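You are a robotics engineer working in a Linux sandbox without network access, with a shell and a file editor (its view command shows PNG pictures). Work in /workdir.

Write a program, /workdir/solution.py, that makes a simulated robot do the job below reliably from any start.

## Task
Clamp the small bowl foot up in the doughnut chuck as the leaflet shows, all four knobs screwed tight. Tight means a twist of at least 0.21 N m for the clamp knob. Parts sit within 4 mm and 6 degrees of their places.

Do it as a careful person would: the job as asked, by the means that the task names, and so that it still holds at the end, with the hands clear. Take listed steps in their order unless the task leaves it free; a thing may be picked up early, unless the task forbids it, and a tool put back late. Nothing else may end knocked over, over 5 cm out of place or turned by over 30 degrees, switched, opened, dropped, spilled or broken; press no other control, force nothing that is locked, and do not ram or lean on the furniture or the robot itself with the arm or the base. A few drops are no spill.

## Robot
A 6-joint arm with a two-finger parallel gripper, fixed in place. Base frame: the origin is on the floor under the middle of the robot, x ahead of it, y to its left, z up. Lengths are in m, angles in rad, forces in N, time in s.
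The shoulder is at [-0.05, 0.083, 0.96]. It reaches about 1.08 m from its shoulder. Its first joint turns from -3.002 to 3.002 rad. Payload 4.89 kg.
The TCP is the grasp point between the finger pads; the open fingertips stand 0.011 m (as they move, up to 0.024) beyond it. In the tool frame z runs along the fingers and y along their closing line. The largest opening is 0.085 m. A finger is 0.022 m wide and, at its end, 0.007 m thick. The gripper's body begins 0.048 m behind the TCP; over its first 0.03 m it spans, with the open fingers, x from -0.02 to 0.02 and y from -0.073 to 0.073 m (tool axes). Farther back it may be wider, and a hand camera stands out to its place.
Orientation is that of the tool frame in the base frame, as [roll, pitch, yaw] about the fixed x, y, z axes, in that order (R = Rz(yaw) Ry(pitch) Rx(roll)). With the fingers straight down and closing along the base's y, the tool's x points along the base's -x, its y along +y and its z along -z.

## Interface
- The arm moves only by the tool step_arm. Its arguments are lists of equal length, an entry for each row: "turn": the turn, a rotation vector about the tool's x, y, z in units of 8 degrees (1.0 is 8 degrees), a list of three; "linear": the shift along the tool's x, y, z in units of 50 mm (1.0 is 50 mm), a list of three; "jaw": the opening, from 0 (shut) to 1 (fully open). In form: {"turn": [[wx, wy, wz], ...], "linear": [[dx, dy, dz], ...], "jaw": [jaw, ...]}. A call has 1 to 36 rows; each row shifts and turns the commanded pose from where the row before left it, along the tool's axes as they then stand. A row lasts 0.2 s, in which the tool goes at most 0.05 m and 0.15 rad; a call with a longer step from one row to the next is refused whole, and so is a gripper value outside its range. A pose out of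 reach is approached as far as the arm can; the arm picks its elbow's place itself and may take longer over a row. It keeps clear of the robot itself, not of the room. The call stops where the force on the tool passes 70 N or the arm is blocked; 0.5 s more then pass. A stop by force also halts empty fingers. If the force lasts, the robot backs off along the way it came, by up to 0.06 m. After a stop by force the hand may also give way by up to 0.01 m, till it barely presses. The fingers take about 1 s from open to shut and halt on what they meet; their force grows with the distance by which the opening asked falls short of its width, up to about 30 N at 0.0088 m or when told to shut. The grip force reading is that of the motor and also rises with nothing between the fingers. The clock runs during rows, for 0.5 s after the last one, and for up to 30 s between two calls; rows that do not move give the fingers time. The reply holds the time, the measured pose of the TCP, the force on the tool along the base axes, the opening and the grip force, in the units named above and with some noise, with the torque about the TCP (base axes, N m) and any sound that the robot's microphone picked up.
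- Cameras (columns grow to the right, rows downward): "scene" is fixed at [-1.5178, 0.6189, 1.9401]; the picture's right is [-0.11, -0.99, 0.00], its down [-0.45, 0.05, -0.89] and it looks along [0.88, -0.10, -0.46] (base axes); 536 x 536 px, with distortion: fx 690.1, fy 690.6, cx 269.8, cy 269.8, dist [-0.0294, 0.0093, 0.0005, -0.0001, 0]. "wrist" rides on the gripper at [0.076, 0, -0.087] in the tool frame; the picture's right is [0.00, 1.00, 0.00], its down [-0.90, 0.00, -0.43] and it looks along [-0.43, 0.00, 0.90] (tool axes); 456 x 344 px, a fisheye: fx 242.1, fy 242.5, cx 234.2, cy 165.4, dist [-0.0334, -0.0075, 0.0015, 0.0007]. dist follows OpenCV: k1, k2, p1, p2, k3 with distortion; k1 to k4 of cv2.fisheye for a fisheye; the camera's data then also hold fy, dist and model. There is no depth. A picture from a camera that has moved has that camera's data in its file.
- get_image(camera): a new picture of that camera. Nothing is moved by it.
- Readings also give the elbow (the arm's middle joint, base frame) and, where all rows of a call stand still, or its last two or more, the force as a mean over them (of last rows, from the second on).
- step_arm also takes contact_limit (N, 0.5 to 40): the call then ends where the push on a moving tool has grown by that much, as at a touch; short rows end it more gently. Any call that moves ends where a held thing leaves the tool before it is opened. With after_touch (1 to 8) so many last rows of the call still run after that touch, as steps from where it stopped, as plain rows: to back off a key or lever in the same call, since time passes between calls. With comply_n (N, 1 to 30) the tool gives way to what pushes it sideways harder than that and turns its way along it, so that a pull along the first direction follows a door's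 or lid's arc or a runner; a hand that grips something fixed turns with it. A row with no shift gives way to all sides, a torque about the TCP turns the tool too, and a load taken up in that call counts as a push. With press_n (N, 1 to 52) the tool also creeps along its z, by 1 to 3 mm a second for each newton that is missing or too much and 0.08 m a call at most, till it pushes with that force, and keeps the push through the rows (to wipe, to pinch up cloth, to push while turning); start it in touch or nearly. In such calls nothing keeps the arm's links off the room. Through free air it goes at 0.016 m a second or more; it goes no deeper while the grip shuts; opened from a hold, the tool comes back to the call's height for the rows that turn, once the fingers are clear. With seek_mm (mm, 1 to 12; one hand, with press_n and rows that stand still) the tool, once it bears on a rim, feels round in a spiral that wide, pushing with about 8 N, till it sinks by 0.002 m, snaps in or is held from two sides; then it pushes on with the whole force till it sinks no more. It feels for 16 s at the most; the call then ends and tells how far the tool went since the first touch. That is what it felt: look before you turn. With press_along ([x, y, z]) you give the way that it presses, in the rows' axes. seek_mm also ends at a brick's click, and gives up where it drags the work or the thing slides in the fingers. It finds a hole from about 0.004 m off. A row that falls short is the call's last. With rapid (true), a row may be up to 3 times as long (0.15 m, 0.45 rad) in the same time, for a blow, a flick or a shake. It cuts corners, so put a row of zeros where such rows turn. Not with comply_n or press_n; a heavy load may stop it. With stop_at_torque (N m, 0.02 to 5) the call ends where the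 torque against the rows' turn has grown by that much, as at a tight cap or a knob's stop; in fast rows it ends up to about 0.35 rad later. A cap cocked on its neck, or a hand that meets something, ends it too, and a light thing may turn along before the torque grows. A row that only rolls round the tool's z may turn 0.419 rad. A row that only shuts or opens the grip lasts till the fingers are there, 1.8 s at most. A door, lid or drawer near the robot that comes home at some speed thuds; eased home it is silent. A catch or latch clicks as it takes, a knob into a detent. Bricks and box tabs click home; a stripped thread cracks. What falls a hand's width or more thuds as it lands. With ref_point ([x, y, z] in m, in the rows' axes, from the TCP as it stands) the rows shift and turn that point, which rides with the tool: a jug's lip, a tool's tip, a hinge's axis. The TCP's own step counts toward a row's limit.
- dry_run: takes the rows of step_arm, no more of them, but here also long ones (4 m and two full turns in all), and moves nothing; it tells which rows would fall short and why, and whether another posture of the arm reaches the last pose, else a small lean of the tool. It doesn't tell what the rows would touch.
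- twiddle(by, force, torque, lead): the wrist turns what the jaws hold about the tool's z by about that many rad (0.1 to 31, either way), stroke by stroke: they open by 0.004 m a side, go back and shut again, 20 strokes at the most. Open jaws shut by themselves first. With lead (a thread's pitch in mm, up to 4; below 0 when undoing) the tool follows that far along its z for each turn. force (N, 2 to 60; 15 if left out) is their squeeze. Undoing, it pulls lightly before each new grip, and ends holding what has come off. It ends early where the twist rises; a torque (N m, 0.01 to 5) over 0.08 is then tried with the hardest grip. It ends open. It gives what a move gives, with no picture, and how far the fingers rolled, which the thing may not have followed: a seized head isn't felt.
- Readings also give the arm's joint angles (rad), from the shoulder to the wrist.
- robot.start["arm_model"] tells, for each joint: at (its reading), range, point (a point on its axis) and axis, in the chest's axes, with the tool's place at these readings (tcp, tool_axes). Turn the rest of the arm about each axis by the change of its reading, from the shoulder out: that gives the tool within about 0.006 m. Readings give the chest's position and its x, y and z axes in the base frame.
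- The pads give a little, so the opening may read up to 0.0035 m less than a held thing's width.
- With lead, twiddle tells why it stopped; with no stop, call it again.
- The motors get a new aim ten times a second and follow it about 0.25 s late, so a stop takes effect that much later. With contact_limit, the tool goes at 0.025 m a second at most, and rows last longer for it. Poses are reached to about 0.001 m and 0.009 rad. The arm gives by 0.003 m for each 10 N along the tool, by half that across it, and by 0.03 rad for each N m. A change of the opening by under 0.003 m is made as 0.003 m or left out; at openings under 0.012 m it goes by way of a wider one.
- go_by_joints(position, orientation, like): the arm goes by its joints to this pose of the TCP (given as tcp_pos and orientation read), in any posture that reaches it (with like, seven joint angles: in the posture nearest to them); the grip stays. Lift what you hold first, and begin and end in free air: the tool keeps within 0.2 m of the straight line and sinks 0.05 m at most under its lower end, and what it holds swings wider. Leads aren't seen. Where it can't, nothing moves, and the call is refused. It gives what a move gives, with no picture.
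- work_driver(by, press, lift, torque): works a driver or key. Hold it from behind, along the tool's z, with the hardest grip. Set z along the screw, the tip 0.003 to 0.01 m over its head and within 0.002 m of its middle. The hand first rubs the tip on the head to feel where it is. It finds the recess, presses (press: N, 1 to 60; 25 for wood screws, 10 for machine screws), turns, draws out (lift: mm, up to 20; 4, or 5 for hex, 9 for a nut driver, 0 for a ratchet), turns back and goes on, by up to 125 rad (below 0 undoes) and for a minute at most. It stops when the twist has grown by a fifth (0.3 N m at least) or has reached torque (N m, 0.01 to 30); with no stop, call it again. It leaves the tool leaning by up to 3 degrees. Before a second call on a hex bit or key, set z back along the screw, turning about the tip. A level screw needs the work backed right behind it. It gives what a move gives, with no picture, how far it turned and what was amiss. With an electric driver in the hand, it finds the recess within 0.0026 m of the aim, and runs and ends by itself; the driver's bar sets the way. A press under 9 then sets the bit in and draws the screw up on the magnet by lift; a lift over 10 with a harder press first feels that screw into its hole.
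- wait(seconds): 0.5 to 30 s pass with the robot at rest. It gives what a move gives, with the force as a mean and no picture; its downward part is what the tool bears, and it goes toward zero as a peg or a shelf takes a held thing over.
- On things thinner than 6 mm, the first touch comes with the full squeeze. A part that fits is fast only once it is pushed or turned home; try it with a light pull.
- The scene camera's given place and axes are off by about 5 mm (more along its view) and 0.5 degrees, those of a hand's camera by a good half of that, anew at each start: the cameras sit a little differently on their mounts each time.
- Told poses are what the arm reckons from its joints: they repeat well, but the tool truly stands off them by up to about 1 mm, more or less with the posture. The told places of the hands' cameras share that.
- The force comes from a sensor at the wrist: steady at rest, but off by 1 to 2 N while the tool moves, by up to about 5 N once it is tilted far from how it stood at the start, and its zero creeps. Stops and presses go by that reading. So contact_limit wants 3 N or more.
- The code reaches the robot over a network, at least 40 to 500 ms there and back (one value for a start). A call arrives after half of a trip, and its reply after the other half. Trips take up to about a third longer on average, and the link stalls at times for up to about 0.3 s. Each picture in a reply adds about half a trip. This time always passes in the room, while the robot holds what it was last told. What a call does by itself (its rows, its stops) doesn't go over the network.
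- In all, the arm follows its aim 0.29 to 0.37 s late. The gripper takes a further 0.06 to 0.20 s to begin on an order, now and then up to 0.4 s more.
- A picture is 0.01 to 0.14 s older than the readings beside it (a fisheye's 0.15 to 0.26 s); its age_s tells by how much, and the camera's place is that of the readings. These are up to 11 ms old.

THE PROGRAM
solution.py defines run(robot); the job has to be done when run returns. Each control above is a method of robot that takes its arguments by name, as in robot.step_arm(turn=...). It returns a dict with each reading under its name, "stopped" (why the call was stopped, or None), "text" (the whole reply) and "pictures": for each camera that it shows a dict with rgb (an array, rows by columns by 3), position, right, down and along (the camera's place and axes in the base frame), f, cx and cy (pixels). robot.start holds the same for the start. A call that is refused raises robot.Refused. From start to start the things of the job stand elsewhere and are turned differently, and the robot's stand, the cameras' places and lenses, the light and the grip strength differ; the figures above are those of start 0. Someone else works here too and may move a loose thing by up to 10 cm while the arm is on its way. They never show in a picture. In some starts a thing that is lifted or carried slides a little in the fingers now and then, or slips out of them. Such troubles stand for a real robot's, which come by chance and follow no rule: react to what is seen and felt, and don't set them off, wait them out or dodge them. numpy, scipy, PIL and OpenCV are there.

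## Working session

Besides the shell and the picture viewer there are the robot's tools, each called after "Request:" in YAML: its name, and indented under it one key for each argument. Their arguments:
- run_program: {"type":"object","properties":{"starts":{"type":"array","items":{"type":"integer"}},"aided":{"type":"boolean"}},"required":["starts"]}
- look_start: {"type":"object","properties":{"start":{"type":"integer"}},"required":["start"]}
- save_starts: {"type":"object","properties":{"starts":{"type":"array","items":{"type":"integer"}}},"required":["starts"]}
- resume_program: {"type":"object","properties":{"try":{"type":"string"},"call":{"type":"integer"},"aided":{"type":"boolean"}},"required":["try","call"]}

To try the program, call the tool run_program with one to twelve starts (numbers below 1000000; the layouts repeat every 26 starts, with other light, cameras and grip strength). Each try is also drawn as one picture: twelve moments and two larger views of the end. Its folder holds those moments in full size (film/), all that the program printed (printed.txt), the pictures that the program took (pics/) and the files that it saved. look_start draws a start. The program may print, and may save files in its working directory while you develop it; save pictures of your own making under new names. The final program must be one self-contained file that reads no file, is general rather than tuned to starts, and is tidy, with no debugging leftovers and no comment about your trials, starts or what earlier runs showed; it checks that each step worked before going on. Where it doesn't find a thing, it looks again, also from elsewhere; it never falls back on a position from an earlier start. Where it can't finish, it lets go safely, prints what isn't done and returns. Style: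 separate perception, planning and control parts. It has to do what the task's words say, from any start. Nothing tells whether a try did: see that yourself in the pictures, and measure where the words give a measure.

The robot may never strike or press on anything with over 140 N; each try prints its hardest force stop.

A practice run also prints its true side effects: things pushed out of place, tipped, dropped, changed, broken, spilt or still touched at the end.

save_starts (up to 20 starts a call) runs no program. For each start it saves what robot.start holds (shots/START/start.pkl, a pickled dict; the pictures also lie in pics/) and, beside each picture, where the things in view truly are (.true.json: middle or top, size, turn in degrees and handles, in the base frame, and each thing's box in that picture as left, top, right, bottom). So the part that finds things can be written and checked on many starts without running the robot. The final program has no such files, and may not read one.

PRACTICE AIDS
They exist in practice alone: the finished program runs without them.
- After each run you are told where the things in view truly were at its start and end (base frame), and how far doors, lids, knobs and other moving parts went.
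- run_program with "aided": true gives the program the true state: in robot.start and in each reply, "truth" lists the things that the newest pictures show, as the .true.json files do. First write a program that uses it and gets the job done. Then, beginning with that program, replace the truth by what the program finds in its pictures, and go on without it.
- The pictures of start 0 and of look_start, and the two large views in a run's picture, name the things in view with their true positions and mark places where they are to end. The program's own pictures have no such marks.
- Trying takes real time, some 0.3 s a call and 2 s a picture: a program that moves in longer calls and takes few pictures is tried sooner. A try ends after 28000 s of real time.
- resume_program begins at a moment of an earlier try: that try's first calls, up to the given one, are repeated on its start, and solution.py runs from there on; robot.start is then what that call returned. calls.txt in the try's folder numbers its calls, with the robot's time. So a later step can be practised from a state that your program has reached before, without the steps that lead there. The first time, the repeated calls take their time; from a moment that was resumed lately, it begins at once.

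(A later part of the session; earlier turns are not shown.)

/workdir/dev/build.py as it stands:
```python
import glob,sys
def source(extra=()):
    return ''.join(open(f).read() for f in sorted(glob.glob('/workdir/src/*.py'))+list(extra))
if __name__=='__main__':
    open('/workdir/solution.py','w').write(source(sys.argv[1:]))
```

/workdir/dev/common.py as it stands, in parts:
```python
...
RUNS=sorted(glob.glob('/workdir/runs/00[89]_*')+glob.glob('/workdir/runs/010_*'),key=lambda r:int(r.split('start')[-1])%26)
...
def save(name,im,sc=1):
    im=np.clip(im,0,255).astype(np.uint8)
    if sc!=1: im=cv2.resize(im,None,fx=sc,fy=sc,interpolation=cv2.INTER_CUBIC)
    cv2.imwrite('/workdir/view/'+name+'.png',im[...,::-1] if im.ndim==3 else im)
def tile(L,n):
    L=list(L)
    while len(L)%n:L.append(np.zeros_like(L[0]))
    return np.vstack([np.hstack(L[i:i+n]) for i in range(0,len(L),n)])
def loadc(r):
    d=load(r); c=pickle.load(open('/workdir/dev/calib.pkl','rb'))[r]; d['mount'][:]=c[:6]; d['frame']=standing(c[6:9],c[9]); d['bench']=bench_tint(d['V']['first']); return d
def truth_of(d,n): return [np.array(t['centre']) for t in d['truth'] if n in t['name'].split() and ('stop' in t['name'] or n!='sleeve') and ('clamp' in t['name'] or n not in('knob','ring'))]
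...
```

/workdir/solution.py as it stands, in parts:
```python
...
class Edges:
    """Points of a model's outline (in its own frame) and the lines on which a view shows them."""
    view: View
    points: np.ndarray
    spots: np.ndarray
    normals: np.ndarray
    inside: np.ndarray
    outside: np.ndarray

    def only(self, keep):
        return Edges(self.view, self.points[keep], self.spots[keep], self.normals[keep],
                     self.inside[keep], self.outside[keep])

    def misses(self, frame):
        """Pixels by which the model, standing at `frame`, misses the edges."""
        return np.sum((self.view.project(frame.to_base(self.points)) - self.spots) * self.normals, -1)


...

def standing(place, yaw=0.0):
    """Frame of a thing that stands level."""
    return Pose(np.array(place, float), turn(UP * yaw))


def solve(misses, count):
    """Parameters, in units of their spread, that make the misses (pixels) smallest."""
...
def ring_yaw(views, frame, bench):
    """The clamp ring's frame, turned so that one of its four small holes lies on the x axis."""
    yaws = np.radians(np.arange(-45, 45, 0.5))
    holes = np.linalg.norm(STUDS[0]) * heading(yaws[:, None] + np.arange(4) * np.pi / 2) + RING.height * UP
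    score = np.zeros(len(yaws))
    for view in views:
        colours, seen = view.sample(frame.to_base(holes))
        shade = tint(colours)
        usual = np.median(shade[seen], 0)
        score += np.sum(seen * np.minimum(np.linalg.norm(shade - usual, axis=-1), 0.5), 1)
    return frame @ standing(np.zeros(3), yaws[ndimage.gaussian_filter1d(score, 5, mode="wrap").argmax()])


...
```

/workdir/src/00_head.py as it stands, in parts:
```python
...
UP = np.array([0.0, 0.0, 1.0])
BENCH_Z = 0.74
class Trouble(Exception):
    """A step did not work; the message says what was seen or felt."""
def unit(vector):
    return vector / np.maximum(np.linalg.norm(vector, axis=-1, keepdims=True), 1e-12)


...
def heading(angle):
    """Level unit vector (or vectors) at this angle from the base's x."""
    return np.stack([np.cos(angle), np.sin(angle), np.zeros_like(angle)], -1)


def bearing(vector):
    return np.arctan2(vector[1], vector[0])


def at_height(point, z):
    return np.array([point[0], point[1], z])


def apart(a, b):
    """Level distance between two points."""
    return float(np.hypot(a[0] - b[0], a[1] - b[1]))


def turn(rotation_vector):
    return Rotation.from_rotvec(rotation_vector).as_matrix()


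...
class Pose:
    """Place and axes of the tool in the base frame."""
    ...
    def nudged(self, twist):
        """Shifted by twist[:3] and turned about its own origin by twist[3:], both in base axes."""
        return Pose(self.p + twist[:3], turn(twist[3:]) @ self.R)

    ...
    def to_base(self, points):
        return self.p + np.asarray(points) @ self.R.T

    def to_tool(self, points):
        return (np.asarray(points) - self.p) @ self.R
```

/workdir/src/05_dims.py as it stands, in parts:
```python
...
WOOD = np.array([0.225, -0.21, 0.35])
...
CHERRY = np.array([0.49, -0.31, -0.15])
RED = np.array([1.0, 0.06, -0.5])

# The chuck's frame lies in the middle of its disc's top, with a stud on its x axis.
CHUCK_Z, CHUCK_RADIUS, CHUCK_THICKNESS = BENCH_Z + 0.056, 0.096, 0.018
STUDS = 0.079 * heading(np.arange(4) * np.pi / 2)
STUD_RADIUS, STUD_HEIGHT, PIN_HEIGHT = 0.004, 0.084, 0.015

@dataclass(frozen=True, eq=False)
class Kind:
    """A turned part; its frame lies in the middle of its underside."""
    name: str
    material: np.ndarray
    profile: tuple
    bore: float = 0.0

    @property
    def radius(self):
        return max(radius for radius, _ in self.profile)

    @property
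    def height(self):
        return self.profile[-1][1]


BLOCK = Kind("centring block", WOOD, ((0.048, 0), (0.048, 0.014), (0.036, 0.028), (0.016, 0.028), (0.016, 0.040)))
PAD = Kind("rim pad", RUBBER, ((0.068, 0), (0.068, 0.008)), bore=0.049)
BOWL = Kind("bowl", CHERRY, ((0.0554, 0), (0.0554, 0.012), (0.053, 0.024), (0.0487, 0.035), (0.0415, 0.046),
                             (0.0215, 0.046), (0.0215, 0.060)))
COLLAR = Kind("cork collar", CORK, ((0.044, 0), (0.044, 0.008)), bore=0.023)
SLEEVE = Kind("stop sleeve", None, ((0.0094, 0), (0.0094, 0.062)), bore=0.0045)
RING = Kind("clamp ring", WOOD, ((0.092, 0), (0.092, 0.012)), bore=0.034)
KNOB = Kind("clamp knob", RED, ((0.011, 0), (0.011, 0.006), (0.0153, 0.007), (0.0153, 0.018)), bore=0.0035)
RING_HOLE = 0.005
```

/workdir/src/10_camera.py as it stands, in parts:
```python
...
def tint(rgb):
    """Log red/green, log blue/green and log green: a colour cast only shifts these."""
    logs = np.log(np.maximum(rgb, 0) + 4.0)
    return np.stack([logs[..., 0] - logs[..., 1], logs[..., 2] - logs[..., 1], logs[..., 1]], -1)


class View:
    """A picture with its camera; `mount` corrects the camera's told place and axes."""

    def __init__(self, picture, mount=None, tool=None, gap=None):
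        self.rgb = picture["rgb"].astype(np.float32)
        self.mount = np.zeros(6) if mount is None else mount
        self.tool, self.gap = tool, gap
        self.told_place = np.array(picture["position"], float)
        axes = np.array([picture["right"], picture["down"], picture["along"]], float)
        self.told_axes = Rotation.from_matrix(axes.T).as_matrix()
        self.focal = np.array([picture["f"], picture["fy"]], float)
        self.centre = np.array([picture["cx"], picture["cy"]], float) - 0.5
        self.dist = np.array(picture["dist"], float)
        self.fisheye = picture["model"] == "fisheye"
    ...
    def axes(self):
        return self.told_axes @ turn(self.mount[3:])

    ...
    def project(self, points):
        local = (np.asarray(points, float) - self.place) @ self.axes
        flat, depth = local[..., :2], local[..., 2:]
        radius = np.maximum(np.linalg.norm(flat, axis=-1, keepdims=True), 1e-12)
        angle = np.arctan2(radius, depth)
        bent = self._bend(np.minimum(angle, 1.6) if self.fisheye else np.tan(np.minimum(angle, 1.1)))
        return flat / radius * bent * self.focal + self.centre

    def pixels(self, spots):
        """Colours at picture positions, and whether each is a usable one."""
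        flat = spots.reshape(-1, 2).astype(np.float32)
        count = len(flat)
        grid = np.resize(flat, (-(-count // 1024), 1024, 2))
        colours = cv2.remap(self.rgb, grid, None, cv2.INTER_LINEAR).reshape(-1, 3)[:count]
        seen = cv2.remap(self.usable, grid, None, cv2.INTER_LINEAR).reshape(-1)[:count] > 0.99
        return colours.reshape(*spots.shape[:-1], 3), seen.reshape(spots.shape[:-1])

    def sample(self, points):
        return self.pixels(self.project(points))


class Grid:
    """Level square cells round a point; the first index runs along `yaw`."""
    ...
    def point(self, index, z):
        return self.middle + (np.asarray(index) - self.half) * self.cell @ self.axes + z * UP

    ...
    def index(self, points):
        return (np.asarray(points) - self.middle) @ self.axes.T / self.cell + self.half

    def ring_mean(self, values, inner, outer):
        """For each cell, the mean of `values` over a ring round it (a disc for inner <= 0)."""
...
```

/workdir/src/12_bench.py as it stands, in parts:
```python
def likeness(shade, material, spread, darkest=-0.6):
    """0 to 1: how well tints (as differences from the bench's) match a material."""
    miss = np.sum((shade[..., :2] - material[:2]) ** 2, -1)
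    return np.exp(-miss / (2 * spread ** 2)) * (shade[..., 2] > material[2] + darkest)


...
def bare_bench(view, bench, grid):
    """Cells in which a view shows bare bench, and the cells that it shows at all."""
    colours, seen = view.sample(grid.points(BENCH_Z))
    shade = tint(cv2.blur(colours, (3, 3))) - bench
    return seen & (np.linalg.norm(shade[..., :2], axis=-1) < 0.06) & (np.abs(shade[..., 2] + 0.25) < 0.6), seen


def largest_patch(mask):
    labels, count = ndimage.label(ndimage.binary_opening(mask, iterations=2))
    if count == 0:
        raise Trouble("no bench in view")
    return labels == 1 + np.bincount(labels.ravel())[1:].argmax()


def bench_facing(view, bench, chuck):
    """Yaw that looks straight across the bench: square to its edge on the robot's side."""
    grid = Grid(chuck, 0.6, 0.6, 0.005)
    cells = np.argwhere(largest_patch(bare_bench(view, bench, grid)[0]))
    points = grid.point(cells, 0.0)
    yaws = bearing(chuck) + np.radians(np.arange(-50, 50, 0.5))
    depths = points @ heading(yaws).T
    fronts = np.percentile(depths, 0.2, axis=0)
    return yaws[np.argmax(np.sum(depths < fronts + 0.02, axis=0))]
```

```bash
cd /workdir
python3 - <<'E'
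s=open('src/10_camera.py').read()
s=s.replace('''    """A picture with its camera; `mount` corrects the camera's told place and axes."""

    def __init__(self, picture, mount=None, tool=None, gap=None):
        self.rgb = picture["rgb"].astype(np.float32)
''','''    """A picture with its camera.

    `mount` corrects the camera's told place and axes. `screens` are level discs
    (middle, radius) that are known to hide what lies behind them.
    """

    def __init__(self, picture, mount=None, tool=None, gap=None):
        self.rgb, self.screens = picture["rgb"].astype(np.float32), []
''')
s=s.replace('''    def sample(self, points):
        return self.pixels(self.project(points))
''','''    def in_sight(self, points):
        to_eye = self.place - points
        clear = np.ones(points.shape[:-1], bool)
        for middle, radius in self.screens:
            rise = middle[2] - points[..., 2]
            crossing = points[..., :2] + to_eye[..., :2] * (rise / to_eye[..., 2])[..., None]
            clear &= (rise < 0.002) | (np.sum((crossing - middle[:2]) ** 2, -1) > (radius + 0.002) ** 2)
        return clear

    def sample(self, points):
        colours, seen = self.pixels(self.project(points))
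        return colours, seen & self.in_sight(points)
''')
open('src/10_camera.py','w').write(s)
s=open('src/05_dims.py').read()
s=s.replace('''# The chuck's frame''','''PAPER = np.array([0.15, 0.0, 0.65])
STEEL = np.array([0.1, 0.06, 0.3])

# The chuck's frame''').replace('0.06, -0.5])\n\nPAPER','0.06, -0.5])\nPAPER').replace('"stop sleeve", None','"stop sleeve", STEEL').replace('(0.0215, 0.046), (0.0215, 0.060)','(0.022, 0.046), (0.022, 0.060)')
s+='''PARTS = (BLOCK, PAD, BOWL, COLLAR, SLEEVE, RING, KNOB)


@dataclass(eq=False)
class Thing:
    kind: Kind
    frame: Pose

    @property
    def middle(self):
        return self.frame.to_base(UP * self.kind.height / 2)

    @property
    def tilt(self):
        return angle_between(self.frame.R[:, 2], UP)
'''
open('src/05_dims.py','w').write(s)
s=open('src/00_head.py').read()
s=s.replace('''def turn(rotation''','''def angle_between(a, b):
    return float(np.arctan2(np.linalg.norm(np.cross(a, b)), a @ b))


def turn(rotation''')
s+='''

def standing(place, yaw=0.0):
    """Frame of a thing that stands level."""
    return Pose(np.array(place, float), turn(UP * yaw))
'''
open('src/00_head.py','w').write(s)
E
cat > src/14_edges.py <<'E'


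# Mixes of red, green and blue in which an edge is sought.
COLOUR = np.array([[1.0, -1.0, 0.0], [0.35, 0.35, -0.7], [0.12, 0.12, 0.12]])
HUE = COLOUR[:2]
BRIGHTNESS = np.full((1, 3), 1 / 3)


@dataclass
class Edges:
    """Points of a model's outline (in its own frame) and the lines on which a view shows them.

    `inside` and `outside` are the tints beside each edge; `sought` counts the points that were in sight.
    """
    view: View
    sought: int
    points: np.ndarray
    spots: np.ndarray
    normals: np.ndarray
    inside: np.ndarray
    outside: np.ndarray

    def only(self, keep):
        return Edges(self.view, self.sought, self.points[keep], self.spots[keep], self.normals[keep],
                     self.inside[keep], self.outside[keep])

    def misses(self, frame):
        """Pixels by which the model, standing at `frame`, misses the edges."""
        return np.sum((self.view.project(frame.to_base(self.points)) - self.spots) * self.normals, -1)


def all_misses(found, frame):
    return np.concatenate([edges.misses(frame) for edges in found] + [np.zeros(0)])


def picture_normals(view, frame, line):
    """Picture positions of a line's points, and the directions that lead out of the model there."""
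    points, tangents, outward = line
    spots = view.project(frame.to_base(points))
    normals = unit(view.project(frame.to_base(points + 1e-4 * tangents)) - spots)[:, ::-1] * [1, -1]
    out = view.project(frame.to_base(points + 1e-4 * outward)) - spots
    return spots, normals * np.sign(np.sum(normals * out, -1))[:, None]


def find_edges(view, frame, line, span, mix=COLOUR):
    """The strongest edge within `span` pixels of each point of a line (points, tangents, outward)."""
    points = line[0]
    spots, normals = picture_normals(view, frame, line)
    offsets = np.arange(-span - 2.5, span + 2.6, 0.5)
    across = spots[:, None] + offsets[:, None] * normals[:, None]
    beside = np.array([-0.7, 0, 0.7])[:, None, None, None] * (normals[:, ::-1] * [1, -1])[:, None]
    colours, seen = view.pixels(across + beside)
    colours, seen = colours.mean(0), seen.all((0, 2)) & view.in_sight(frame.to_base(points))
    slope = np.linalg.norm(ndimage.gaussian_filter1d(colours @ mix.T, 1.4, axis=1, order=1), axis=-1) * 2
    peak, rows = 5 + slope[:, 5:-5].argmax(1), np.arange(len(points))
    before, top, after = (slope[rows, peak + step] for step in (-1, 0, 1))
    exact = offsets[peak] + 0.25 * (before - after) / np.minimum(before - 2 * top + after, -1e-6)
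    edges = Edges(view, int(seen.sum()), points, spots + exact[:, None] * normals, normals,
                  tint(colours[rows, peak - 5]), tint(colours[rows, peak + 5]))
    return edges.only(seen & (top >= np.maximum(before, after)) & (top > 1.5))


def circle(radius, height, count, hole=False, middle=0.0):
    outward = heading(np.arange(count) * 2 * np.pi / count)
    return np.array([middle + outward * radius + UP * height, np.cross(UP, outward), -outward if hole else outward])


def wall_in_view(view, frame, line, depth):
    """Pixels by which the wall under a rim shows beyond that rim; negative where it is turned away."""
    spots, normals = picture_normals(view, frame, line)
    return np.sum((view.project(frame.to_base(line[0] - UP * depth)) - spots) * normals, -1)


def rod_sides(view, frame, foot, radius, heights):
    side = unit(np.cross(UP, frame.to_tool(view.place) - foot))
    outward = np.repeat([side, -side], len(heights), axis=0)
    points = foot + outward * radius + np.tile(heights, 2)[:, None] * UP
    return np.array([points, np.broadcast_to(UP, points.shape), outward])


def silhouette(view, frame, profile, count):
    """The outline of a turned shape in any pose, without the bridges over its hollows."""
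    around = 72
    surface = np.concatenate([circle(radius, height, around)[0] for radius, height in profile])
    eye, middle = frame.to_tool(view.place), surface.mean(0)
    sight = unit(middle - eye)
    across = np.linalg.svd(sight[None])[2][1:]
    flat = (surface - eye) @ across.T / ((surface - eye) @ sight)[:, None]
    start = cv2.convexHull(flat.astype(np.float32), returnPoints=False)[:, 0]
    end = np.roll(start, -1)
    reached = np.r_[0, np.cumsum(np.linalg.norm(flat[end] - flat[start], axis=1))]
    piece, part = np.divmod(np.interp(np.arange(count) / count * reached[-1], reached, np.arange(len(reached))), 1)
    start, end = start[piece.astype(int)], end[piece.astype(int)]
    tangents = surface[end] - surface[start]
    points = surface[start] + part[:, None] * tangents
    outward = unit(np.cross(tangents, points - eye))
    outward *= np.sign(np.sum(outward * (points - middle), -1))[:, None]
    return np.array([points, unit(tangents), outward])[:, np.abs(start // around - end // around) <= 1]
E
cat > src/16_fit.py <<'E'


def solve(misses, count):
    """Parameters, in units of their spread, that make the misses (pixels) smallest."""
    def costs(values):
        return np.concatenate([misses(values), 0.4 * values])
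    return least_squares(costs, np.zeros(count), loss="soft_l1", f_scale=0.3, max_nfev=20, ftol=1e-4).x


def chuck_edges(view, frame, bench, span, studs):
    rim = circle(CHUCK_RADIUS, 0.0, 90)
    rim = find_edges(view, frame, rim[:, wall_in_view(view, frame, rim, CHUCK_THICKNESS) < 0.2], span)
    found = [rim.only((likeness(rim.inside - bench, WOOD, 0.1) > 0.4)
                      & (np.linalg.norm((rim.outside - bench)[:, :2], axis=1) < 0.1))]
    for foot in STUDS if studs else ():
        sides = rod_sides(view, frame, foot, STUD_RADIUS, np.arange(0.008, 0.08, 0.003))
        rod = find_edges(view, frame, sides, span, HUE)
        found.append(rod.only((likeness(rod.outside - bench, WOOD, 0.1) > 0.4)
                              & (likeness(rod.inside - bench, WOOD, 0.1, darkest=-9) < 0.3)))
    return found


def quarter_yaw(score):
    """Angle, within a quarter turn, at which four points on the studs' circle score best."""
    yaws = np.radians(np.arange(-45, 45, 0.5))
    points = np.linalg.norm(STUDS[0]) * heading(yaws[:, None] + np.arange(4) * np.pi / 2)
    return yaws[ndimage.gaussian_filter1d(score(points).sum(1), 4, mode="wrap").argmax()]


def measure_chuck(views, middle, bench):
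    """Frame of the empty chuck. The camera mount that the views share is set right along with it."""
    mount, first = views[0].mount, standing(at_height(middle, CHUCK_Z))
    spread = np.array([0.003] * 3 + [0.006] * 3 + [0.02, 0.02, 0.0005, 0.05])

    def placed(values):
        steps = values * spread
        mount[:] = steps[:6]
        return first.nudged(np.r_[steps[6:9], 0, 0, steps[9]])

    def refit(frame, spans, studs):
        for span in spans:
            found = [edges for view in views for edges in chuck_edges(view, frame, bench, span, studs)]
            frame = placed(solve(lambda values: all_misses(found, placed(values)), len(spread)))
        return frame, np.abs(all_misses(found, frame))

    def not_wood(feet):
        points = middle + feet[:, :, None] + np.linspace(0.004, 0.02, 5)[:, None] * UP
        return sum(np.sum(seen * (1 - likeness(tint(colours) - bench, WOOD, 0.1, darkest=-9)), -1)
                   for colours, seen in (view.sample(points) for view in views))

    middle = refit(first, (10, 4), studs=False)[0].p
    first = standing(at_height(middle, CHUCK_Z), quarter_yaw(not_wood))
    frame, misses = refit(first, (4, 2), studs=True)
    if len(misses) < 400 or np.median(misses) > 0.35:
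        raise Trouble("what was taken for the chuck does not match its outline")
    return frame
E
cat > src/17_parts.py <<'E'


def twists(axes, shifts, turns=(0, 0, 0)):
    """The ways in which a fit may move a frame: spreads of shifts along, and turns about, these axes."""
    ways = np.kron(np.eye(2), axes.T) * np.r_[shifts, turns][:, None]
    return ways[ways.any(1)]


@dataclass
class Match:
    """A part fitted to pictures: `hits` edge points lie on its outline, a `share` of those in sight."""
    thing: Thing
    hits: int
    share: float

    @property
    def good(self):
        return self.hits >= 18 and self.share >= 0.5


class PartFinder:
    """Finds parts in views; colours are judged against the bench's tint."""

    def __init__(self, bench):
        self.bench = bench

    def looks_like(self, kind, tints):
        return likeness(tints - self.bench, kind.material, 0.2 if kind is KNOB else 0.1, darkest=-0.9)

    def edges(self, view, kind, frame, span):
        """Edges that a view shows of a part that stands about at `frame`."""
        def coloured(line):
            edges = find_edges(view, frame, line, span)
            step = np.linalg.norm((edges.inside - edges.outside)[:, :2], axis=1)
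            return edges.only((self.looks_like(kind, edges.inside) > 0.25) & (step > 0.1))

        def shaded(line, reach=3):
            edges = find_edges(view, frame, line, min(span, reach), BRIGHTNESS)
            return edges.only(edges.inside[:, 2] > edges.outside[:, 2] + 0.1)

        def wall(rim):
            height = wall_in_view(view, frame, rim, kind.height)
            foot = rim - np.array([kind.height, 0, 0])[:, None, None] * UP
            return [coloured(rim[:, height < 0.5]), shaded(rim[:, height > 5]), coloured(foot[:, height > span + 4])]

        if kind in (PAD, COLLAR, RING):
            found = wall(circle(kind.radius, kind.height, 90)) + wall(circle(kind.bore, kind.height, 72, hole=True))
            if kind is RING and span <= 3:
                found += [shaded(circle(RING_HOLE, kind.height, 20, True, stud)) for stud in STUDS]
            return found
        outline = silhouette(view, frame, kind.profile, 90 if kind.radius > 0.02 else 42)
        if kind in (BLOCK, BOWL):
            return [coloured(outline[:, (outline[0, :, 2] > 0.002) | (kind is BOWL)])]
        eye = frame.to_tool(view.place)
        end = kind.height if eye[2] > 0 else 0.0
        ends_on = abs(unit(eye)[2]) > 0.45
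        found = [shaded(circle(kind.bore, end, 24, hole=True), 5)] if ends_on else []
        if kind is KNOB:
            return found + [coloured(outline)]
        if abs(frame.R[2, 2]) > 0.7:
            return found + [shaded(circle(kind.radius, end, 40), 4)]
        return [find_edges(view, frame, outline, span, BRIGHTNESS)]

    def fit(self, views, thing, ways, spans=(6, 3, 2)):
        """Moves a part in the given ways till its outline lies on the edges seen."""
        kind, first, frame = thing.kind, thing.frame, thing.frame
        for span in spans:
            found = [edges for view in views for edges in self.edges(view, kind, frame, span)]
            frame = first.nudged(solve(lambda mix: all_misses(found, first.nudged(mix @ ways)), len(ways)) @ ways)
        hits = int(np.sum(np.abs(all_misses(found, frame)) < (1.3 if kind is KNOB else 0.7)))
        return Match(Thing(kind, frame), hits, hits / max(sum(edges.sought for edges in found), 1))

    def fit_level(self, views, thing):
        """Fit of a part that rests on a level surface."""
        match = self.fit(views, thing, twists(np.eye(3), (0.01, 0.01, 0)))
        if thing.kind is RING:
            turned = Thing(RING, self.ring_holes(views, match.thing.frame))
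            match = self.fit(views, turned, twists(np.eye(3), (0.003, 0.003, 0), (0, 0, 0.03)), (3, 2))
        return match

    def ring_holes(self, views, frame):
        """The clamp ring's frame, turned so that one of its four small holes lies on the x axis."""
        def unlike_the_rest(holes):
            score = np.zeros(holes.shape[:2])
            for view in views:
                colours, seen = view.sample(frame.to_base(holes + RING.height * UP))
                if seen.any():
                    tints = tint(colours)
                    score += seen * np.minimum(np.linalg.norm(tints - np.median(tints[seen], 0), axis=-1), 0.5)
            return score
        return frame @ standing(np.zeros(3), quarter_yaw(unlike_the_rest))

    def _template(self, view, kind, grid, floor):
        """For each cell: how much it looks like the middle of an upright part, and how much of that is in sight."""
        height = {BLOCK: 0.016, BOWL: 0.018}.get(kind, kind.height)
        colours, seen = view.sample(grid.points(floor + height))
        tints, radius = tint(colours), kind.radius

        def mean(values, inner, outer):
            return grid.ring_mean(values * seen, inner, outer) / (grid.ring_mean(seen, inner, outer) + 0.02)

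        if kind is SLEEVE:
            rim, hole, around = (mean(tints[..., 2], *ring) for ring in ((0.0055, 0.0085), (0, 0.003), (0.0115, 0.015)))
            steel = mean(likeness(tints - self.bench, STEEL, 0.12, darkest=-9), 0.0055, 0.0085)
            score = np.clip(np.minimum((rim - hole) * 1.2, (rim - around) * 3), 0, 1) * steel
            return score, np.clip(grid.ring_mean(seen, 0, 0.015) * 10 - 9, 0, 1)
        like = self.looks_like(kind, tints)
        score = mean(like, kind.bore * 1.05, radius * 0.93) - mean(like, radius + 0.005, radius + 0.012)
        if kind.bore > 0.01:
            score -= mean(like, 0, kind.bore - 0.004)
        return score, np.clip(grid.ring_mean(seen, 0, radius) * 2.5 - 1, 0, 1)

    def upright(self, views, kind, middle, reach, yaw, allowed, floor=BENCH_Z):
        """Matches for the parts of one kind that stand upright within `reach` (length, width) of a point."""
        grid = Grid(middle, *reach, min(max(kind.radius / 12, 0.00125), 0.003), yaw)
        points = grid.points(floor)
        total, weights = np.zeros(grid.shape), np.zeros(grid.shape)
        for view in views:
            score, weight = self._template(view, kind, grid, floor)
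            weight = weight * (0.3 / np.linalg.norm(points - view.place, axis=-1)) ** 6
            total, weights = total + weight * score, weights + weight
        score = total / (weights + 0.01) * allowed(points)
        peaks = (score == ndimage.maximum_filter(score, int(2 * kind.radius / grid.cell))) & (score > 0.3)
        matches = [self.fit_level(nearest_views(views, point), Thing(kind, standing(point))) for point in points[peaks]]
        return [match for match in matches if match.good]


def nearest_views(views, point):
    """The views that show a point about as large as the best of them does."""
    distances = np.array([np.linalg.norm(view.place - point) * (1 if view.sample(point[None] + UP * 0.03)[1][0] else 1.5)
                          for view in views])
    return [view for view, distance in zip(views, distances) if distance <= 1.3 * distances.min()]
E
python3 - <<'E'
s=open('/workdir/src/10_camera.py').read()
s=s.replace("(-(-count // 1024), 1024, 2)","(count // 1024 + 1, 1024, 2)")
open('/workdir/src/10_camera.py','w').write(s)
s=open('/workdir/src/12_bench.py').read()
s+='''

@dataclass
class Bench:
    """The bench top, in a frame whose x runs across it, away from the robot.

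    Walls are taken to stand at its back and at its ends. `cards` holds the
    leaflets that lean on it, each as (foot's x, right end's y, left end's y).
    """
    frame: Pose
    low: np.ndarray
    high: np.ndarray
    cards: list

    @property
    def yaw(self):
        return bearing(self.frame.R[:, 0])

    def room_at(self, points):
        """How far points lie inside the bench's open top."""
        flat = self.frame.to_tool(points)[..., :2]
        room = np.minimum(flat - self.low, self.high - flat).min(-1)
        for foot, right, left in self.cards:
            outside = np.stack([foot - flat[..., 0], right - flat[..., 1], flat[..., 1] - left])
            room = np.minimum(room, outside.max(0))
        return room


def measure_bench(views, bench, chuck, yaw):
    grid = Grid(chuck, 0.45, 1.0, 0.005, yaw)
    frame, points = standing(at_height(chuck, BENCH_Z), yaw), grid.points(BENCH_Z)
    flat = frame.to_tool(points)[..., :2]
    bare = np.any([bare_bench(view, bench, grid)[0] for view in views], 0)
    low, high = np.percentile(flat[largest_patch(bare)], [0.1, 99.9], axis=0)
    paper = np.any([seen & (likeness(tint(colours) - bench, PAPER, 0.06, darkest=-0.35) > 0.4)
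                    for colours, seen in (view.sample(points) for view in views)], 0)
    paper &= ~bare & np.all((flat > low + 0.02) & (flat < high - 0.04), -1)
    labels, count = ndimage.label(ndimage.binary_opening(ndimage.binary_closing(paper, iterations=2), iterations=2))
    cards = []
    for label in range(1, count + 1):
        cells = flat[labels == label]
        foot = np.percentile(cells[:, 0], 1)
        along = cells[cells[:, 0] < foot + 0.025, 1]
        if np.ptp(along) > 0.06:
            cards.append((foot, along.min(), along.max()))
    return Bench(frame, low, high, cards)
'''
open('/workdir/src/12_bench.py','w').write(s)
E
cat > dev/t9.py <<'E'
exec(open('/workdir/dev/common.py').read())
for r in RUNS:
    d=loadc(r); b=d['bench']; V=[d['V'][k] for k in ('first','s0','s1','s2','s3','s4')]
    out=[]
    for vs in (V[:1],V):
        B=measure_bench(vs,b,d['frame'].p,d['yaw']); out.append('%s %s %s'%(np.round(B.low*100).astype(int),np.round(B.high*100).astype(int),np.round(np.array(B.cards)*100,1).tolist()))
    g=d['V']['s2']; P=B.frame.to_base(np.array([[.145,y,0.003] for y in np.arange(.12,.3,.01)])); c,s=g.sample(P+UP*.01+.005*B.frame.R[:,0])
    print(r[-2:],' | '.join(out),np.round(np.median(tint(c)[s]-b,0),2))
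E
python3 dev/t9.py
```

```text
26 [-20 -39] [27 63] [[16.0, -2.0, 11.5], [17.0, -18.0, -10.5]] | [-20 -39] [ 27 100] [[15.5, -17.5, 26.0]] [0.1  0.06 0.3 ]
27 [-20 -39] [27 69] [[16.0, -1.5, 12.0], [18.0, -17.0, -11.0]] | [-20 -39] [ 27 100] [[15.5, -17.0, 25.5]] [0.1  0.06 0.39]
28 [-20  16] [27 69] [] | [-20 -39] [ 27 100] [[14.5, -19.5, 22.5], [16.0, 63.5, 74.0], [16.0, 77.0, 95.5]] [0.1  0.   0.08]
29 [-20 -39] [27 67] [[15.5, -1.0, 13.0], [16.5, -17.5, -10.0]] | [-20 -39] [ 27 100] [[15.0, -17.0, 26.0]] [0.1  0.06 0.41]
30 [-20 -39] [27 64] [[15.0, -2.0, 13.0], [16.9, -18.0, -10.0]] | [-20 -39] [ 27 100] [[15.0, -16.5, 25.5], [16.0, 89.5, 95.5]] [0.11 0.05 0.34]
31 [-20 -39] [27 62] [[15.5, -1.5, 11.0], [17.5, -18.0, -10.5]] | [-20 -39] [ 27 100] [[15.5, -16.5, 26.0], [15.5, 63.5, 75.0], [16.0, 88.5, 95.5]] [0.1  0.05 0.36]
32 [-20 -39] [27 68] [[16.5, -1.0, 11.5]] | [-20 -39] [ 27 100] [[15.0, -16.5, 25.5]] [0.1  0.05 0.33]
33 [-20 -39] [27 67] [[14.5, 4.0, 15.5], [16.1, -11.5, -3.0]] | [-20 -39] [ 27 100] [[14.5, -11.0, 31.5], [15.0, 63.5, 75.0], [15.0, 77.5, 95.5]] [0.1  0.05 0.53]
34 [-20 -39] [26 68] [[17.0, -1.0, 10.5]] | [-20 -39] [ 26 100] [[17.0, -1.0, 11.5]] [0.1  0.07 0.27]
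t9 [-20 -40] [27 70] [[15.5, -1.0, 13.0], [17.0, -16.5, -9.5]] | [-20 -40] [ 27 100] [[15.5, -21.0, 25.5]] [0.1  0.05 0.36]
36 [-20 -40] [22 75] [[15.5, -0.5, 8.0]] | [-20 -40] [ 27 100] [[15.0, -16.5, 26.0]] [0.09 0.05 0.44]
37 [-20 -39] [27 62] [[15.5, 20.0, 27.0], [16.5, -1.5, 10.5], [18.0, -18.0, -10.5]] | [-20 -39] [ 27 100] [[15.5, -1.5, 26.0], [18.0, -18.0, -10.5]] [0.1  0.05 0.24]
38 [-20 -40] [27 63] [[15.5, -2.0, 13.0], [17.5, -17.5, -10.0]] | [-20 -40] [ 27 100] [[15.0, -15.0, 26.0]] [0.1  0.05 0.31]
39 [-20 -39] [28 68] [[16.4, 6.0, 15.5], [18.0, -10.0, -2.5]] | [-20 -39] [ 27 100] [[15.5, -9.0, 33.0]] [0.1  0.06 0.38]
40 [-20 -39] [26 65] [[16.0, -2.5, 9.5], [17.0, -18.0, -10.5]] | [-20 -40] [ 27 100] [[16.5, -18.0, 12.0]] [0.1  0.06 0.31]
41 [-20  -2] [27 68] [[16.0, 0.5, 12.0]] | [-20  -2] [ 27 100] [[15.0, 0.5, 25.5]] [0.1  0.06 0.37]
16 [-20 -11] [ 26 100] [[16.5, -4.5, 5.0]] | [-20 -39] [ 26 100] [[15.5, -18.5, 24.5]] [0.09 0.05 0.4 ]
43 [-20 -39] [27 69] [[15.0, -1.5, 12.0], [17.0, -16.5, -10.5]] | [-20 -39] [ 27 100] [[15.0, -14.5, 26.0], [15.5, 64.0, 75.0], [15.5, 78.0, 95.5]] [0.11 0.04 0.28]
44 [-20  -3] [27 68] [[15.5, -0.0, 12.5]] | [-20 -40] [ 27 100] [[15.0, -17.0, 26.0]] [0.1  0.06 0.4 ]
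45 [-20 -10] [27 68] [[16.5, -1.0, 11.5]] | [-20 -39] [ 27 100] [[15.0, -13.0, 26.0]] [0.1  0.05 0.36]
46 [-20 -39] [27 63] [[16.0, 21.5, 27.5], [17.0, -1.0, 11.5]] | [-20 -39] [ 27 100] [[16.0, -0.5, 25.5]] [0.1  0.05 0.25]
47 [-20   3] [26 63] [[15.0, 5.5, 12.0], [15.0, 21.0, 27.0]] | [-20 -39] [ 26 100] [[15.0, 0.5, 25.5], [15.5, 63.5, 73.5], [17.0, -17.5, -8.0]] [0.11 0.04 0.31]
48 [-19  -2] [28 65] [[15.5, 0.5, 13.5]] | [-20 -39] [ 27 100] [[15.5, -15.5, 27.5], [15.5, 63.5, 75.0], [16.0, 79.0, 95.5]] [0.11 0.05 0.29]
49 [-20  -9] [27 63] [[15.5, 1.5, 12.5], [15.5, 23.0, 31.5]] | [-20 -39] [27 98] [[15.0, -13.0, 30.0], [15.8, 64.0, 70.5]] [0.1  0.06 0.53]
50 [-20 -39] [27 70] [[17.5, -2.5, 10.5]] | [-20 -40] [ 27 100] [[16.5, -4.5, 25.0]] [0.09 0.06 0.2 ]
51 [-20 -39] [27 64] [[15.5, -1.5, 12.0], [17.0, -17.5, -10.5]] | [-20 -39] [ 27 100] [[15.0, -17.0, 25.5]] [0.1  0.05 0.32]
```

```bash
cd /workdir; cat > dev/t10.py <<'E'
exec(open('/workdir/dev/common.py').read())
L=[]
for i in (2,15,8,24):
    d=loadc(RUNS[i]); b=d['bench']; g=Grid(d['frame'].p+.25*heading(d['yaw']+np.pi/2),.33,.75,.004,d['yaw'])
    for k in ('first','s0','s2'):
        c,s=d['V'][k].sample(g.points(.74)); sh=tint(cv2.blur(c,(3,3)))-b
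        im=np.stack([sh[...,0]*600+100,sh[...,2]*100+128,sh[...,1]*600+100],-1)*s[...,None]
        L.append(np.vstack([(c*s[...,None])[::-1,::-1],im[::-1,::-1]]))
        if k=='s0':
            for dd,l in ((0.2,-.35),(0,-.35),(-.15,-.35),(0,-.45),(0.2,-.45),(.33,-.3),(.165,-.12)):
                c,s=d['V'][k].sample(at_height(d['frame'].p,.74)[None]+dd*heading(d['yaw'])+l*heading(d['yaw']+np.pi/2)+np.random.randn(50,3)*.004); print(np.round(np.median(tint(c)-b,0),2),end='')
            print()
save('a',tile(L,3))
E
python3 dev/t10.py
```

```text
[-0.   -0.01 -0.27][ 0.   -0.02 -0.28][-0.   -0.02 -0.35][ 0.11 -0.02  0.27][ 0.1  -0.01  0.34][ 0.11 -0.03  0.05][0.11 0.05 0.38]
[ 0.   -0.03 -0.49][-0.   -0.01 -0.36][ 0.   -0.02 -0.27][ 0.11 -0.01  0.27][ 0.11 -0.    0.26][ 0.11 -0.01  0.13][0.1  0.05 0.37]
[-0.01 -0.02 -0.41][-0.   -0.02 -0.47][ 0.   -0.01 -0.46][0.1  0.01 0.06][ 0.14 -0.04 -1.66][ 0.1  -0.01  0.04][0.1  0.06 0.22]
[-0.01 -0.02 -0.51][-0.   -0.02 -0.59][ 0.   -0.02 -0.51][ 0.11 -0.02 -0.09][ 0.1  -0.   -0.03][ 0.1  -0.01 -0.08][0.1  0.05 0.08]
```

View /workdir/view/a.png

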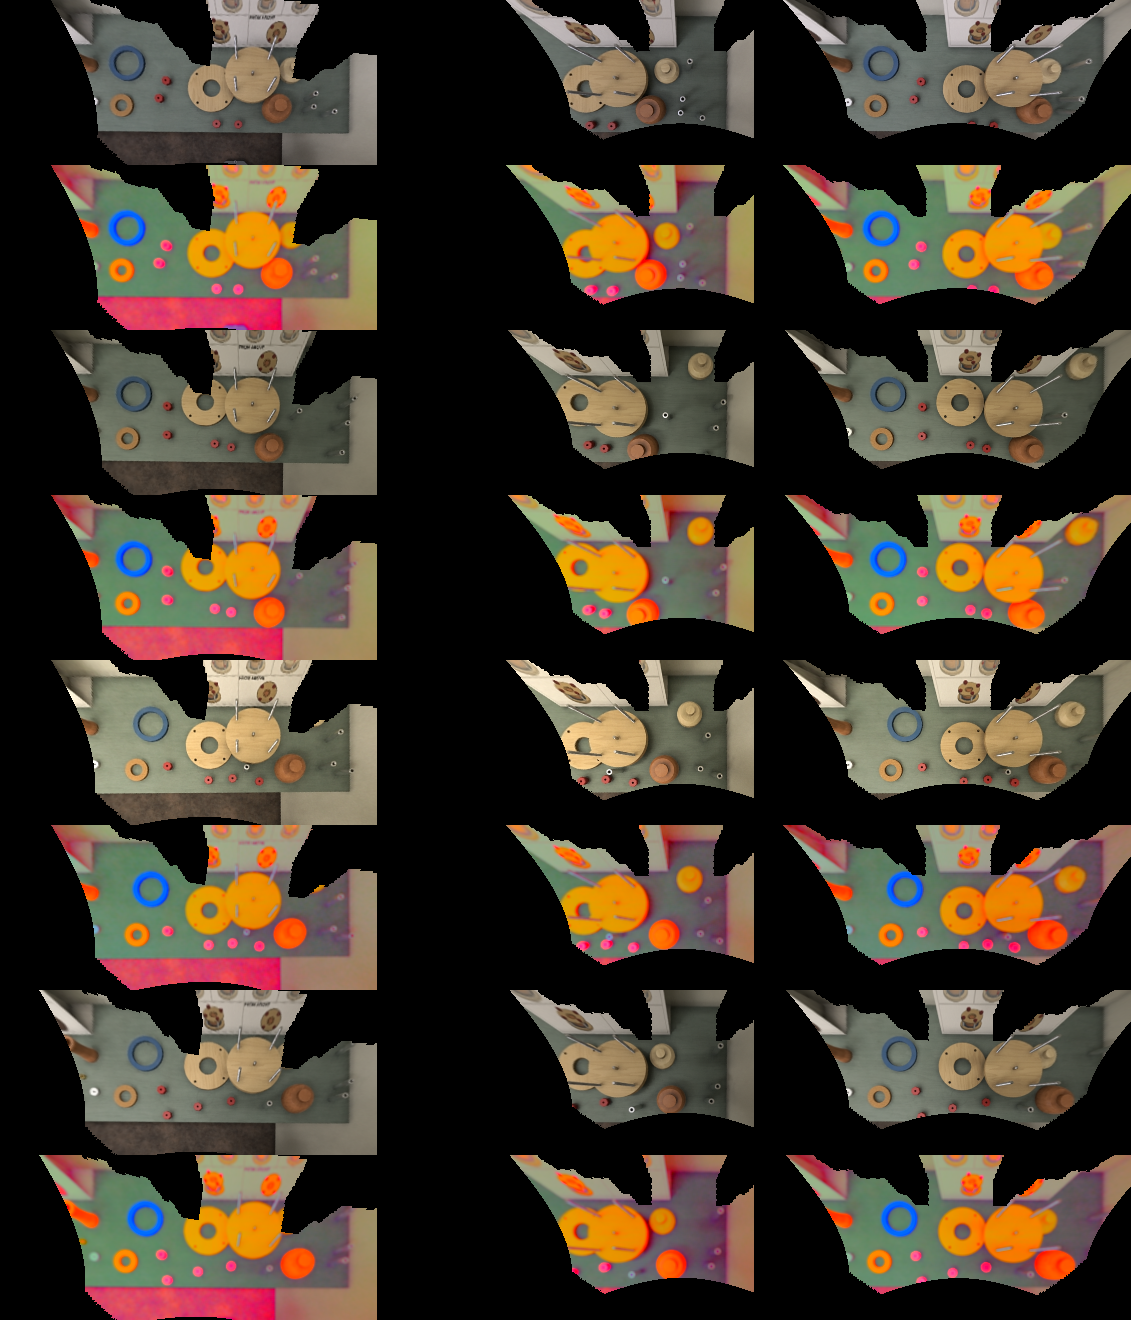

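```bash
cd /workdir; python3 - <<'E'
s=open('/workdir/src/12_bench.py').read()
i=s.index('def largest_patch'); j=s.index('def bench_facing')
s=s[:i]+'''def large_patches(mask, least):
    """The patches of a mask that are not thin and have at least so many cells."""
    labels, _ = ndimage.label(ndimage.binary_opening(mask, iterations=2))
    return (labels > 0) & (np.bincount(labels.ravel()) >= least)[labels]


def bench_cells(views, bench, grid):
    bare = large_patches(np.any([bare_bench(view, bench, grid) for view in views], 0), 0.01 / grid.cell ** 2)
    if not bare.any():
        raise Trouble("no bench in view")
    return bare


'''+s[j:]
s=s.replace('''    """Cells in which a view shows bare bench, and the cells that it shows at all."""''','''    """Cells in which a view shows bare bench."""''').replace("< 0.6), seen","< 0.7)").replace('+ 0.25) <','+ 0.3) <')
s=s.replace("np.argwhere(largest_patch(bare_bench(view, bench, grid)[0]))","np.argwhere(bench_cells([view], bench, grid))")
s=s.replace('''    bare = np.any([bare_bench(view, bench, grid)[0] for view in views], 0)
    low, high = np.percentile(flat[largest_patch(bare)], [0.1, 99.9], axis=0)
''','''    bare = bench_cells(views, bench, grid)
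    low, high = np.percentile(flat[bare], [0.1, 99.9], axis=0)
''')
s=s.replace("likeness(tint(colours) - bench, PAPER, 0.06, darkest=-0.35) > 0.4","likeness(tint(cv2.blur(colours, (2, 2))) - bench, PAPER, 0.035) > 0.4")
s=s.replace("ndimage.label(ndimage.binary_opening(ndimage.binary_closing(paper, iterations=2), iterations=2))","ndimage.label(large_patches(ndimage.binary_closing(paper, np.ones((3, 9))), 60))")
s=s.replace("cards.append((foot, along.min(), along.max()))","cards.append((foot - 0.01, along.min() - 0.005, along.max() + 0.005))")
open('/workdir/src/12_bench.py','w').write(s)
E
sed -i 's/^PAPER = .*/PAPER = np.array([0.10, 0.055, 0.35])/' src/05_dims.py; python3 dev/t9.py | cut -c1-190
cat > dev/t11.py <<'E'
exec(open('/workdir/dev/common.py').read())
N={BLOCK:'block',PAD:'pad',BOWL:'bowl',COLLAR:'collar',SLEEVE:'sleeve',RING:'ring',KNOB:'knob'}
stat={k:[] for k in PARTS}
for r in RUNS:
    d=loadc(r); b=d['bench']; V=[d['V'][k] for k in ('s0','s1','s2','s3','s4')]; t0=time.time()
    B=measure_bench(V+[d['V']['first']],b,d['frame'].p,d['yaw']); F=PartFinder(b)
    for v in V: v.screens=[(d['frame'].p,.096),(d['frame'].p-UP*.018,.096)]
    msg=[]
    for k in PARTS:
        M=F.upright(V,k,B.frame.to_base([.03,.18,0]),(.25,.6),B.yaw,lambda p:B.room_at(p)>0)
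        T=truth_of(d,N[k])
        for t in T:
            m=[m for m in M if apart(m.thing.frame.p,t)<.008]
            if m: stat[k].append((apart(m[0].thing.frame.p,t)*1000,m[0].hits,m[0].share))
            else: msg.append('MISS %s %s'%(N[k],np.round(B.frame.to_tool(t)[:2],2)))
        for m in M:
            if all(apart(m.thing.frame.p,t)>.008 for t in T): msg.append('extra %s %s %d %.2f'%(N[k],np.round(B.frame.to_tool(m.thing.frame.p)[:2],2),m.hits,m.share))
    print(r[-2:],'%.1fs'%(time.time()-t0),msg,flush=True)
for k in PARTS: s=np.array(stat[k]); print(N[k],len(s),'err',s[:,0].mean().round(2),s[:,0].max().round(2),'hits',s[:,1].min(),'share',np.percentile(s[:,2],[0,10,50]).round(2))
E
python3 dev/t11.py
```

```text
26 [-20 -39] [27 63] [[13.5, -17.5, -6.5], [14.0, -4.0, 13.0]] | [-20 -39] [ 27 100] [[13.5, -17.5, 26.5], [14.0, 63.0, 96.0]] [0.1  0.06 0.3 ]
27 [-20 -39] [27 69] [[14.0, -4.0, 14.0], [14.0, -16.0, -7.0]] | [-20 -39] [ 27 100] [[13.5, -17.0, 26.0], [13.5, 63.0, 96.5]] [0.1  0.06 0.39]
28 [-20 -39] [27 68] [[13.5, -20.0, 10.5]] | [-20 -39] [ 27 100] [[13.0, -20.0, 23.0], [14.5, 63.0, 96.5]] [0.1  0.   0.08]
29 [-20 -39] [27 67] [[13.5, -4.0, 14.0], [13.5, -17.5, -6.0]] | [-20 -39] [ 27 100] [[13.5, -17.0, 26.5], [14.0, 63.0, 96.0]] [0.1  0.06 0.41]
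30 [-20 -39] [27 64] [[13.5, -17.5, -7.0], [14.0, -3.5, 13.5]] | [-20 -39] [ 27 100] [[13.5, -17.0, 26.0], [14.0, 63.0, 96.5]] [0.11 0.05 0.34]
31 [-20 -39] [27 62] [[13.5, -17.0, -7.0], [14.0, -4.0, 11.5], [14.5, 20.5, 27.5]] | [-20 -39] [ 27 100] [[13.5, -16.5, 26.5], [14.0, 63.0, 96.5]] [0.1  0.05 0.36]
32 [-20 -39] [27 68] [[13.5, -18.0, -7.0], [14.0, -4.0, 14.0]] | [-20 -39] [ 27 100] [[13.5, -17.0, 26.0], [14.5, 63.0, 96.5]] [0.1  0.05 0.33]
33 [-20 -39] [27 67] [[12.5, -11.0, -1.5], [13.0, 2.5, 16.0], [14.0, 26.0, 34.5]] | [-20 -39] [ 27 100] [[13.0, -11.0, 32.0], [13.5, 63.0, 96.0]] [0.1  0.05 0.53]
34 [-20 -39] [26 68] [[13.5, -17.0, -7.0], [13.5, -4.0, 14.0]] | [-20 -39] [ 26 100] [[13.5, 63.0, 95.5], [13.5, -16.5, 26.0]] [0.1  0.07 0.27]
t9 [-20 -40] [27 70] [[14.0, -17.0, -6.0], [14.0, -3.5, 14.0]] | [-20 -40] [ 27 100] [[13.5, -17.0, 26.0], [13.5, 63.0, 96.5]] [0.1  0.05 0.36]
36 [-20 -40] [22 75] [[14.0, -16.5, 14.0]] | [-20 -40] [ 27 100] [[13.5, -17.0, 26.5], [13.5, 63.0, 96.0]] [0.09 0.05 0.44]
37 [-20 -39] [27 62] [[13.5, -17.0, -6.5], [14.0, -3.5, 11.0], [14.0, 19.0, 28.0]] | [-20 -39] [ 27 100] [[13.5, -17.5, 26.0], [14.0, 63.0, 96.0]] [0.1  0.05 0.24]
38 [-20 -40] [27 63] [[14.0, -17.5, -7.0], [14.0, -3.5, 13.5]] | [-20 -40] [ 27 100] [[13.5, -17.0, 26.5], [13.5, 63.0, 96.0]] [0.1  0.05 0.31]
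39 [-20 -39] [28 68] [[14.5, -11.0, 0.5], [14.5, 3.5, 16.5]] | [-20 -39] [ 27 100] [[14.0, -9.5, 33.5], [14.5, 63.0, 96.5]] [0.1  0.06 0.38]
40 [-20 -39] [26 65] [[14.0, -4.5, 13.0], [14.5, -18.0, -7.0]] | [-20 -40] [ 27 100] [[14.0, -18.0, 25.5], [13.5, 63.0, 96.0]] [0.1  0.06 0.31]
41 [-20 -39] [27 68] [[14.0, -17.5, -6.5], [14.0, -4.0, 14.0]] | [-20 -40] [ 27 100] [[9.5, -1.0, 9.5], [15.0, 63.0, 96.0]] [0.1  0.06 0.37]
16 [-20 -38] [ 26 100] [[13.5, -19.0, -9.5], [14.0, -6.0, 7.5], [14.0, 17.0, 25.0]] | [-20 -39] [ 26 100] [[13.5, -19.0, 25.0], [14.0, 63.0, 96.0]] [0.09 0.05 0.4 ]
43 [-20 -39] [27 69] [[13.5, -16.5, -7.0], [13.5, -4.0, 13.5]] | [-20 -39] [ 27 100] [[13.5, -17.5, 26.0], [14.0, 63.5, 96.5]] [0.11 0.04 0.28]
44 [-20 -39] [27 68] [[14.0, -17.5, -7.0], [14.0, -4.0, 13.5]] | [-20 -40] [ 27 100] [[13.5, 63.5, 96.0], [13.5, -17.0, 26.5]] [0.1  0.06 0.4 ]
45 [-20 -39] [27 68] [[13.5, -17.0, -6.5], [14.0, -4.0, 14.0]] | [-20 -39] [ 27 100] [[13.5, -16.5, 26.0], [13.5, 63.5, 96.0]] [0.1  0.05 0.36]
46 [-20 -39] [27 63] [[13.5, -17.0, -7.0], [14.0, 20.5, 28.0], [14.0, -4.0, 13.5]] | [-20 -39] [ 27 100] [[13.5, -16.5, 26.0], [14.0, 63.0, 96.5]] [0.1  0.05 0.25]
47 [-20 -39] [26 63] [[13.5, -17.0, -6.5], [14.0, -3.5, 13.5], [14.0, 20.5, 28.0]] | [-20 -39] [ 26 100] [[13.5, -17.0, 26.0], [14.0, 63.0, 96.5]] [0.11 0.04 0.31]
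48 [-20 -39] [27 64] [[14.0, -16.0, -5.5], [14.0, -2.0, 14.0]] | [-20 -39] [ 27 100] [[14.0, -15.5, 28.0], [14.5, 63.0, 96.0]] [0.11 0.05 0.29]
49 [-20 -39] [27 63] [[13.5, -13.0, -2.5], [14.0, -0.0, 13.5], [14.0, 22.5, 32.0]] | [-20 -39] [ 27 100] [[14.0, -13.5, 30.5], [14.0, 63.0, 96.0]] [0.1  0.06 0.53]
50 [-20 -39] [27 70] [[14.5, -5.5, 13.0]] | [-20 -40] [ 27 100] [[14.0, -18.0, 25.5], [14.5, 63.0, 96.0]] [0.09 0.06 0.2 ]
51 [-20 -39] [27 64] [[13.5, -17.5, -7.0], [14.0, -4.0, 13.5]] | [-20 -39] [ 27 100] [[13.5, -19.5, 26.0], [14.0, 63.0, 96.5]] [0.1  0.05 0.32]
26 2.7s []
27 2.8s []
28 2.9s []
29 2.8s ['MISS sleeve [ 0.09 -0.33]']
30 2.8s []
31 2.5s ['MISS sleeve [ 0.23 -0.28]']
32 2.6s ['MISS sleeve [ 0.09 -0.35]']
33 2.6s ['MISS sleeve [ 0.23 -0.19]']
34 2.7s []
t9 2.6s []
36 2.6s []
37 2.6s ['MISS sleeve [ 0.12 -0.34]']
38 2.7s []
39 2.8s ['MISS sleeve [-0.12 -0.35]']
40 2.7s ['MISS sleeve [ 0.1  -0.35]']
41 2.8s []
16 2.7s ['extra knob [ 0.11 -0.06] 52 0.52']
43 2.6s []
44 2.6s []
45 2.7s ['MISS sleeve [-0.17 -0.36]', 'MISS sleeve [ 0.1  -0.11]']
46 2.6s ['extra sleeve [-0.03 -0.38] 39 0.61']
47 2.8s []
48 2.7s []
49 2.6s ['MISS sleeve [-0.17 -0.33]']
50 2.7s []
51 2.7s []
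block 26 err 1.41 2.91 hits 50.0 share [0.89 0.95 1.  ]
pad 26 err 1.41 2.9 hits 92.0 share [1. 1. 1.]
bowl 26 err 1.39 2.48 hits 127.0 share [0.8  0.89 0.97]
collar 26 err 1.36 2.79 hits 169.0 share [1. 1. 1.]
sleeve 93 err 1.37 3.19 hits 26.0 share [0.53 0.63 0.82]
ring 26 err 1.35 2.59 hits 470.0 share [0.89 0.92 0.97]
knob 103 err 1.39 3.25 hits 60.0 share [0.69 0.8  0.91]
```

```bash
cd /workdir; python3 - <<'E'
import cv2,glob,numpy as np
F=sorted(glob.glob('runs/012_start22/film/*.png'))+sorted(glob.glob('runs/017_start22/film/*.png'))
print(cv2.imread(F[0]).shape,len(F))
L=[cv2.resize(cv2.imread(f),(520,390)) for f in F[3:12:2]+F[16:24:2]]
cv2.imwrite('view/a.png',np.vstack([np.hstack(L[i:i+3]) for i in (0,3,6)]))
E
```

```text
(400, 640, 3) 24
```

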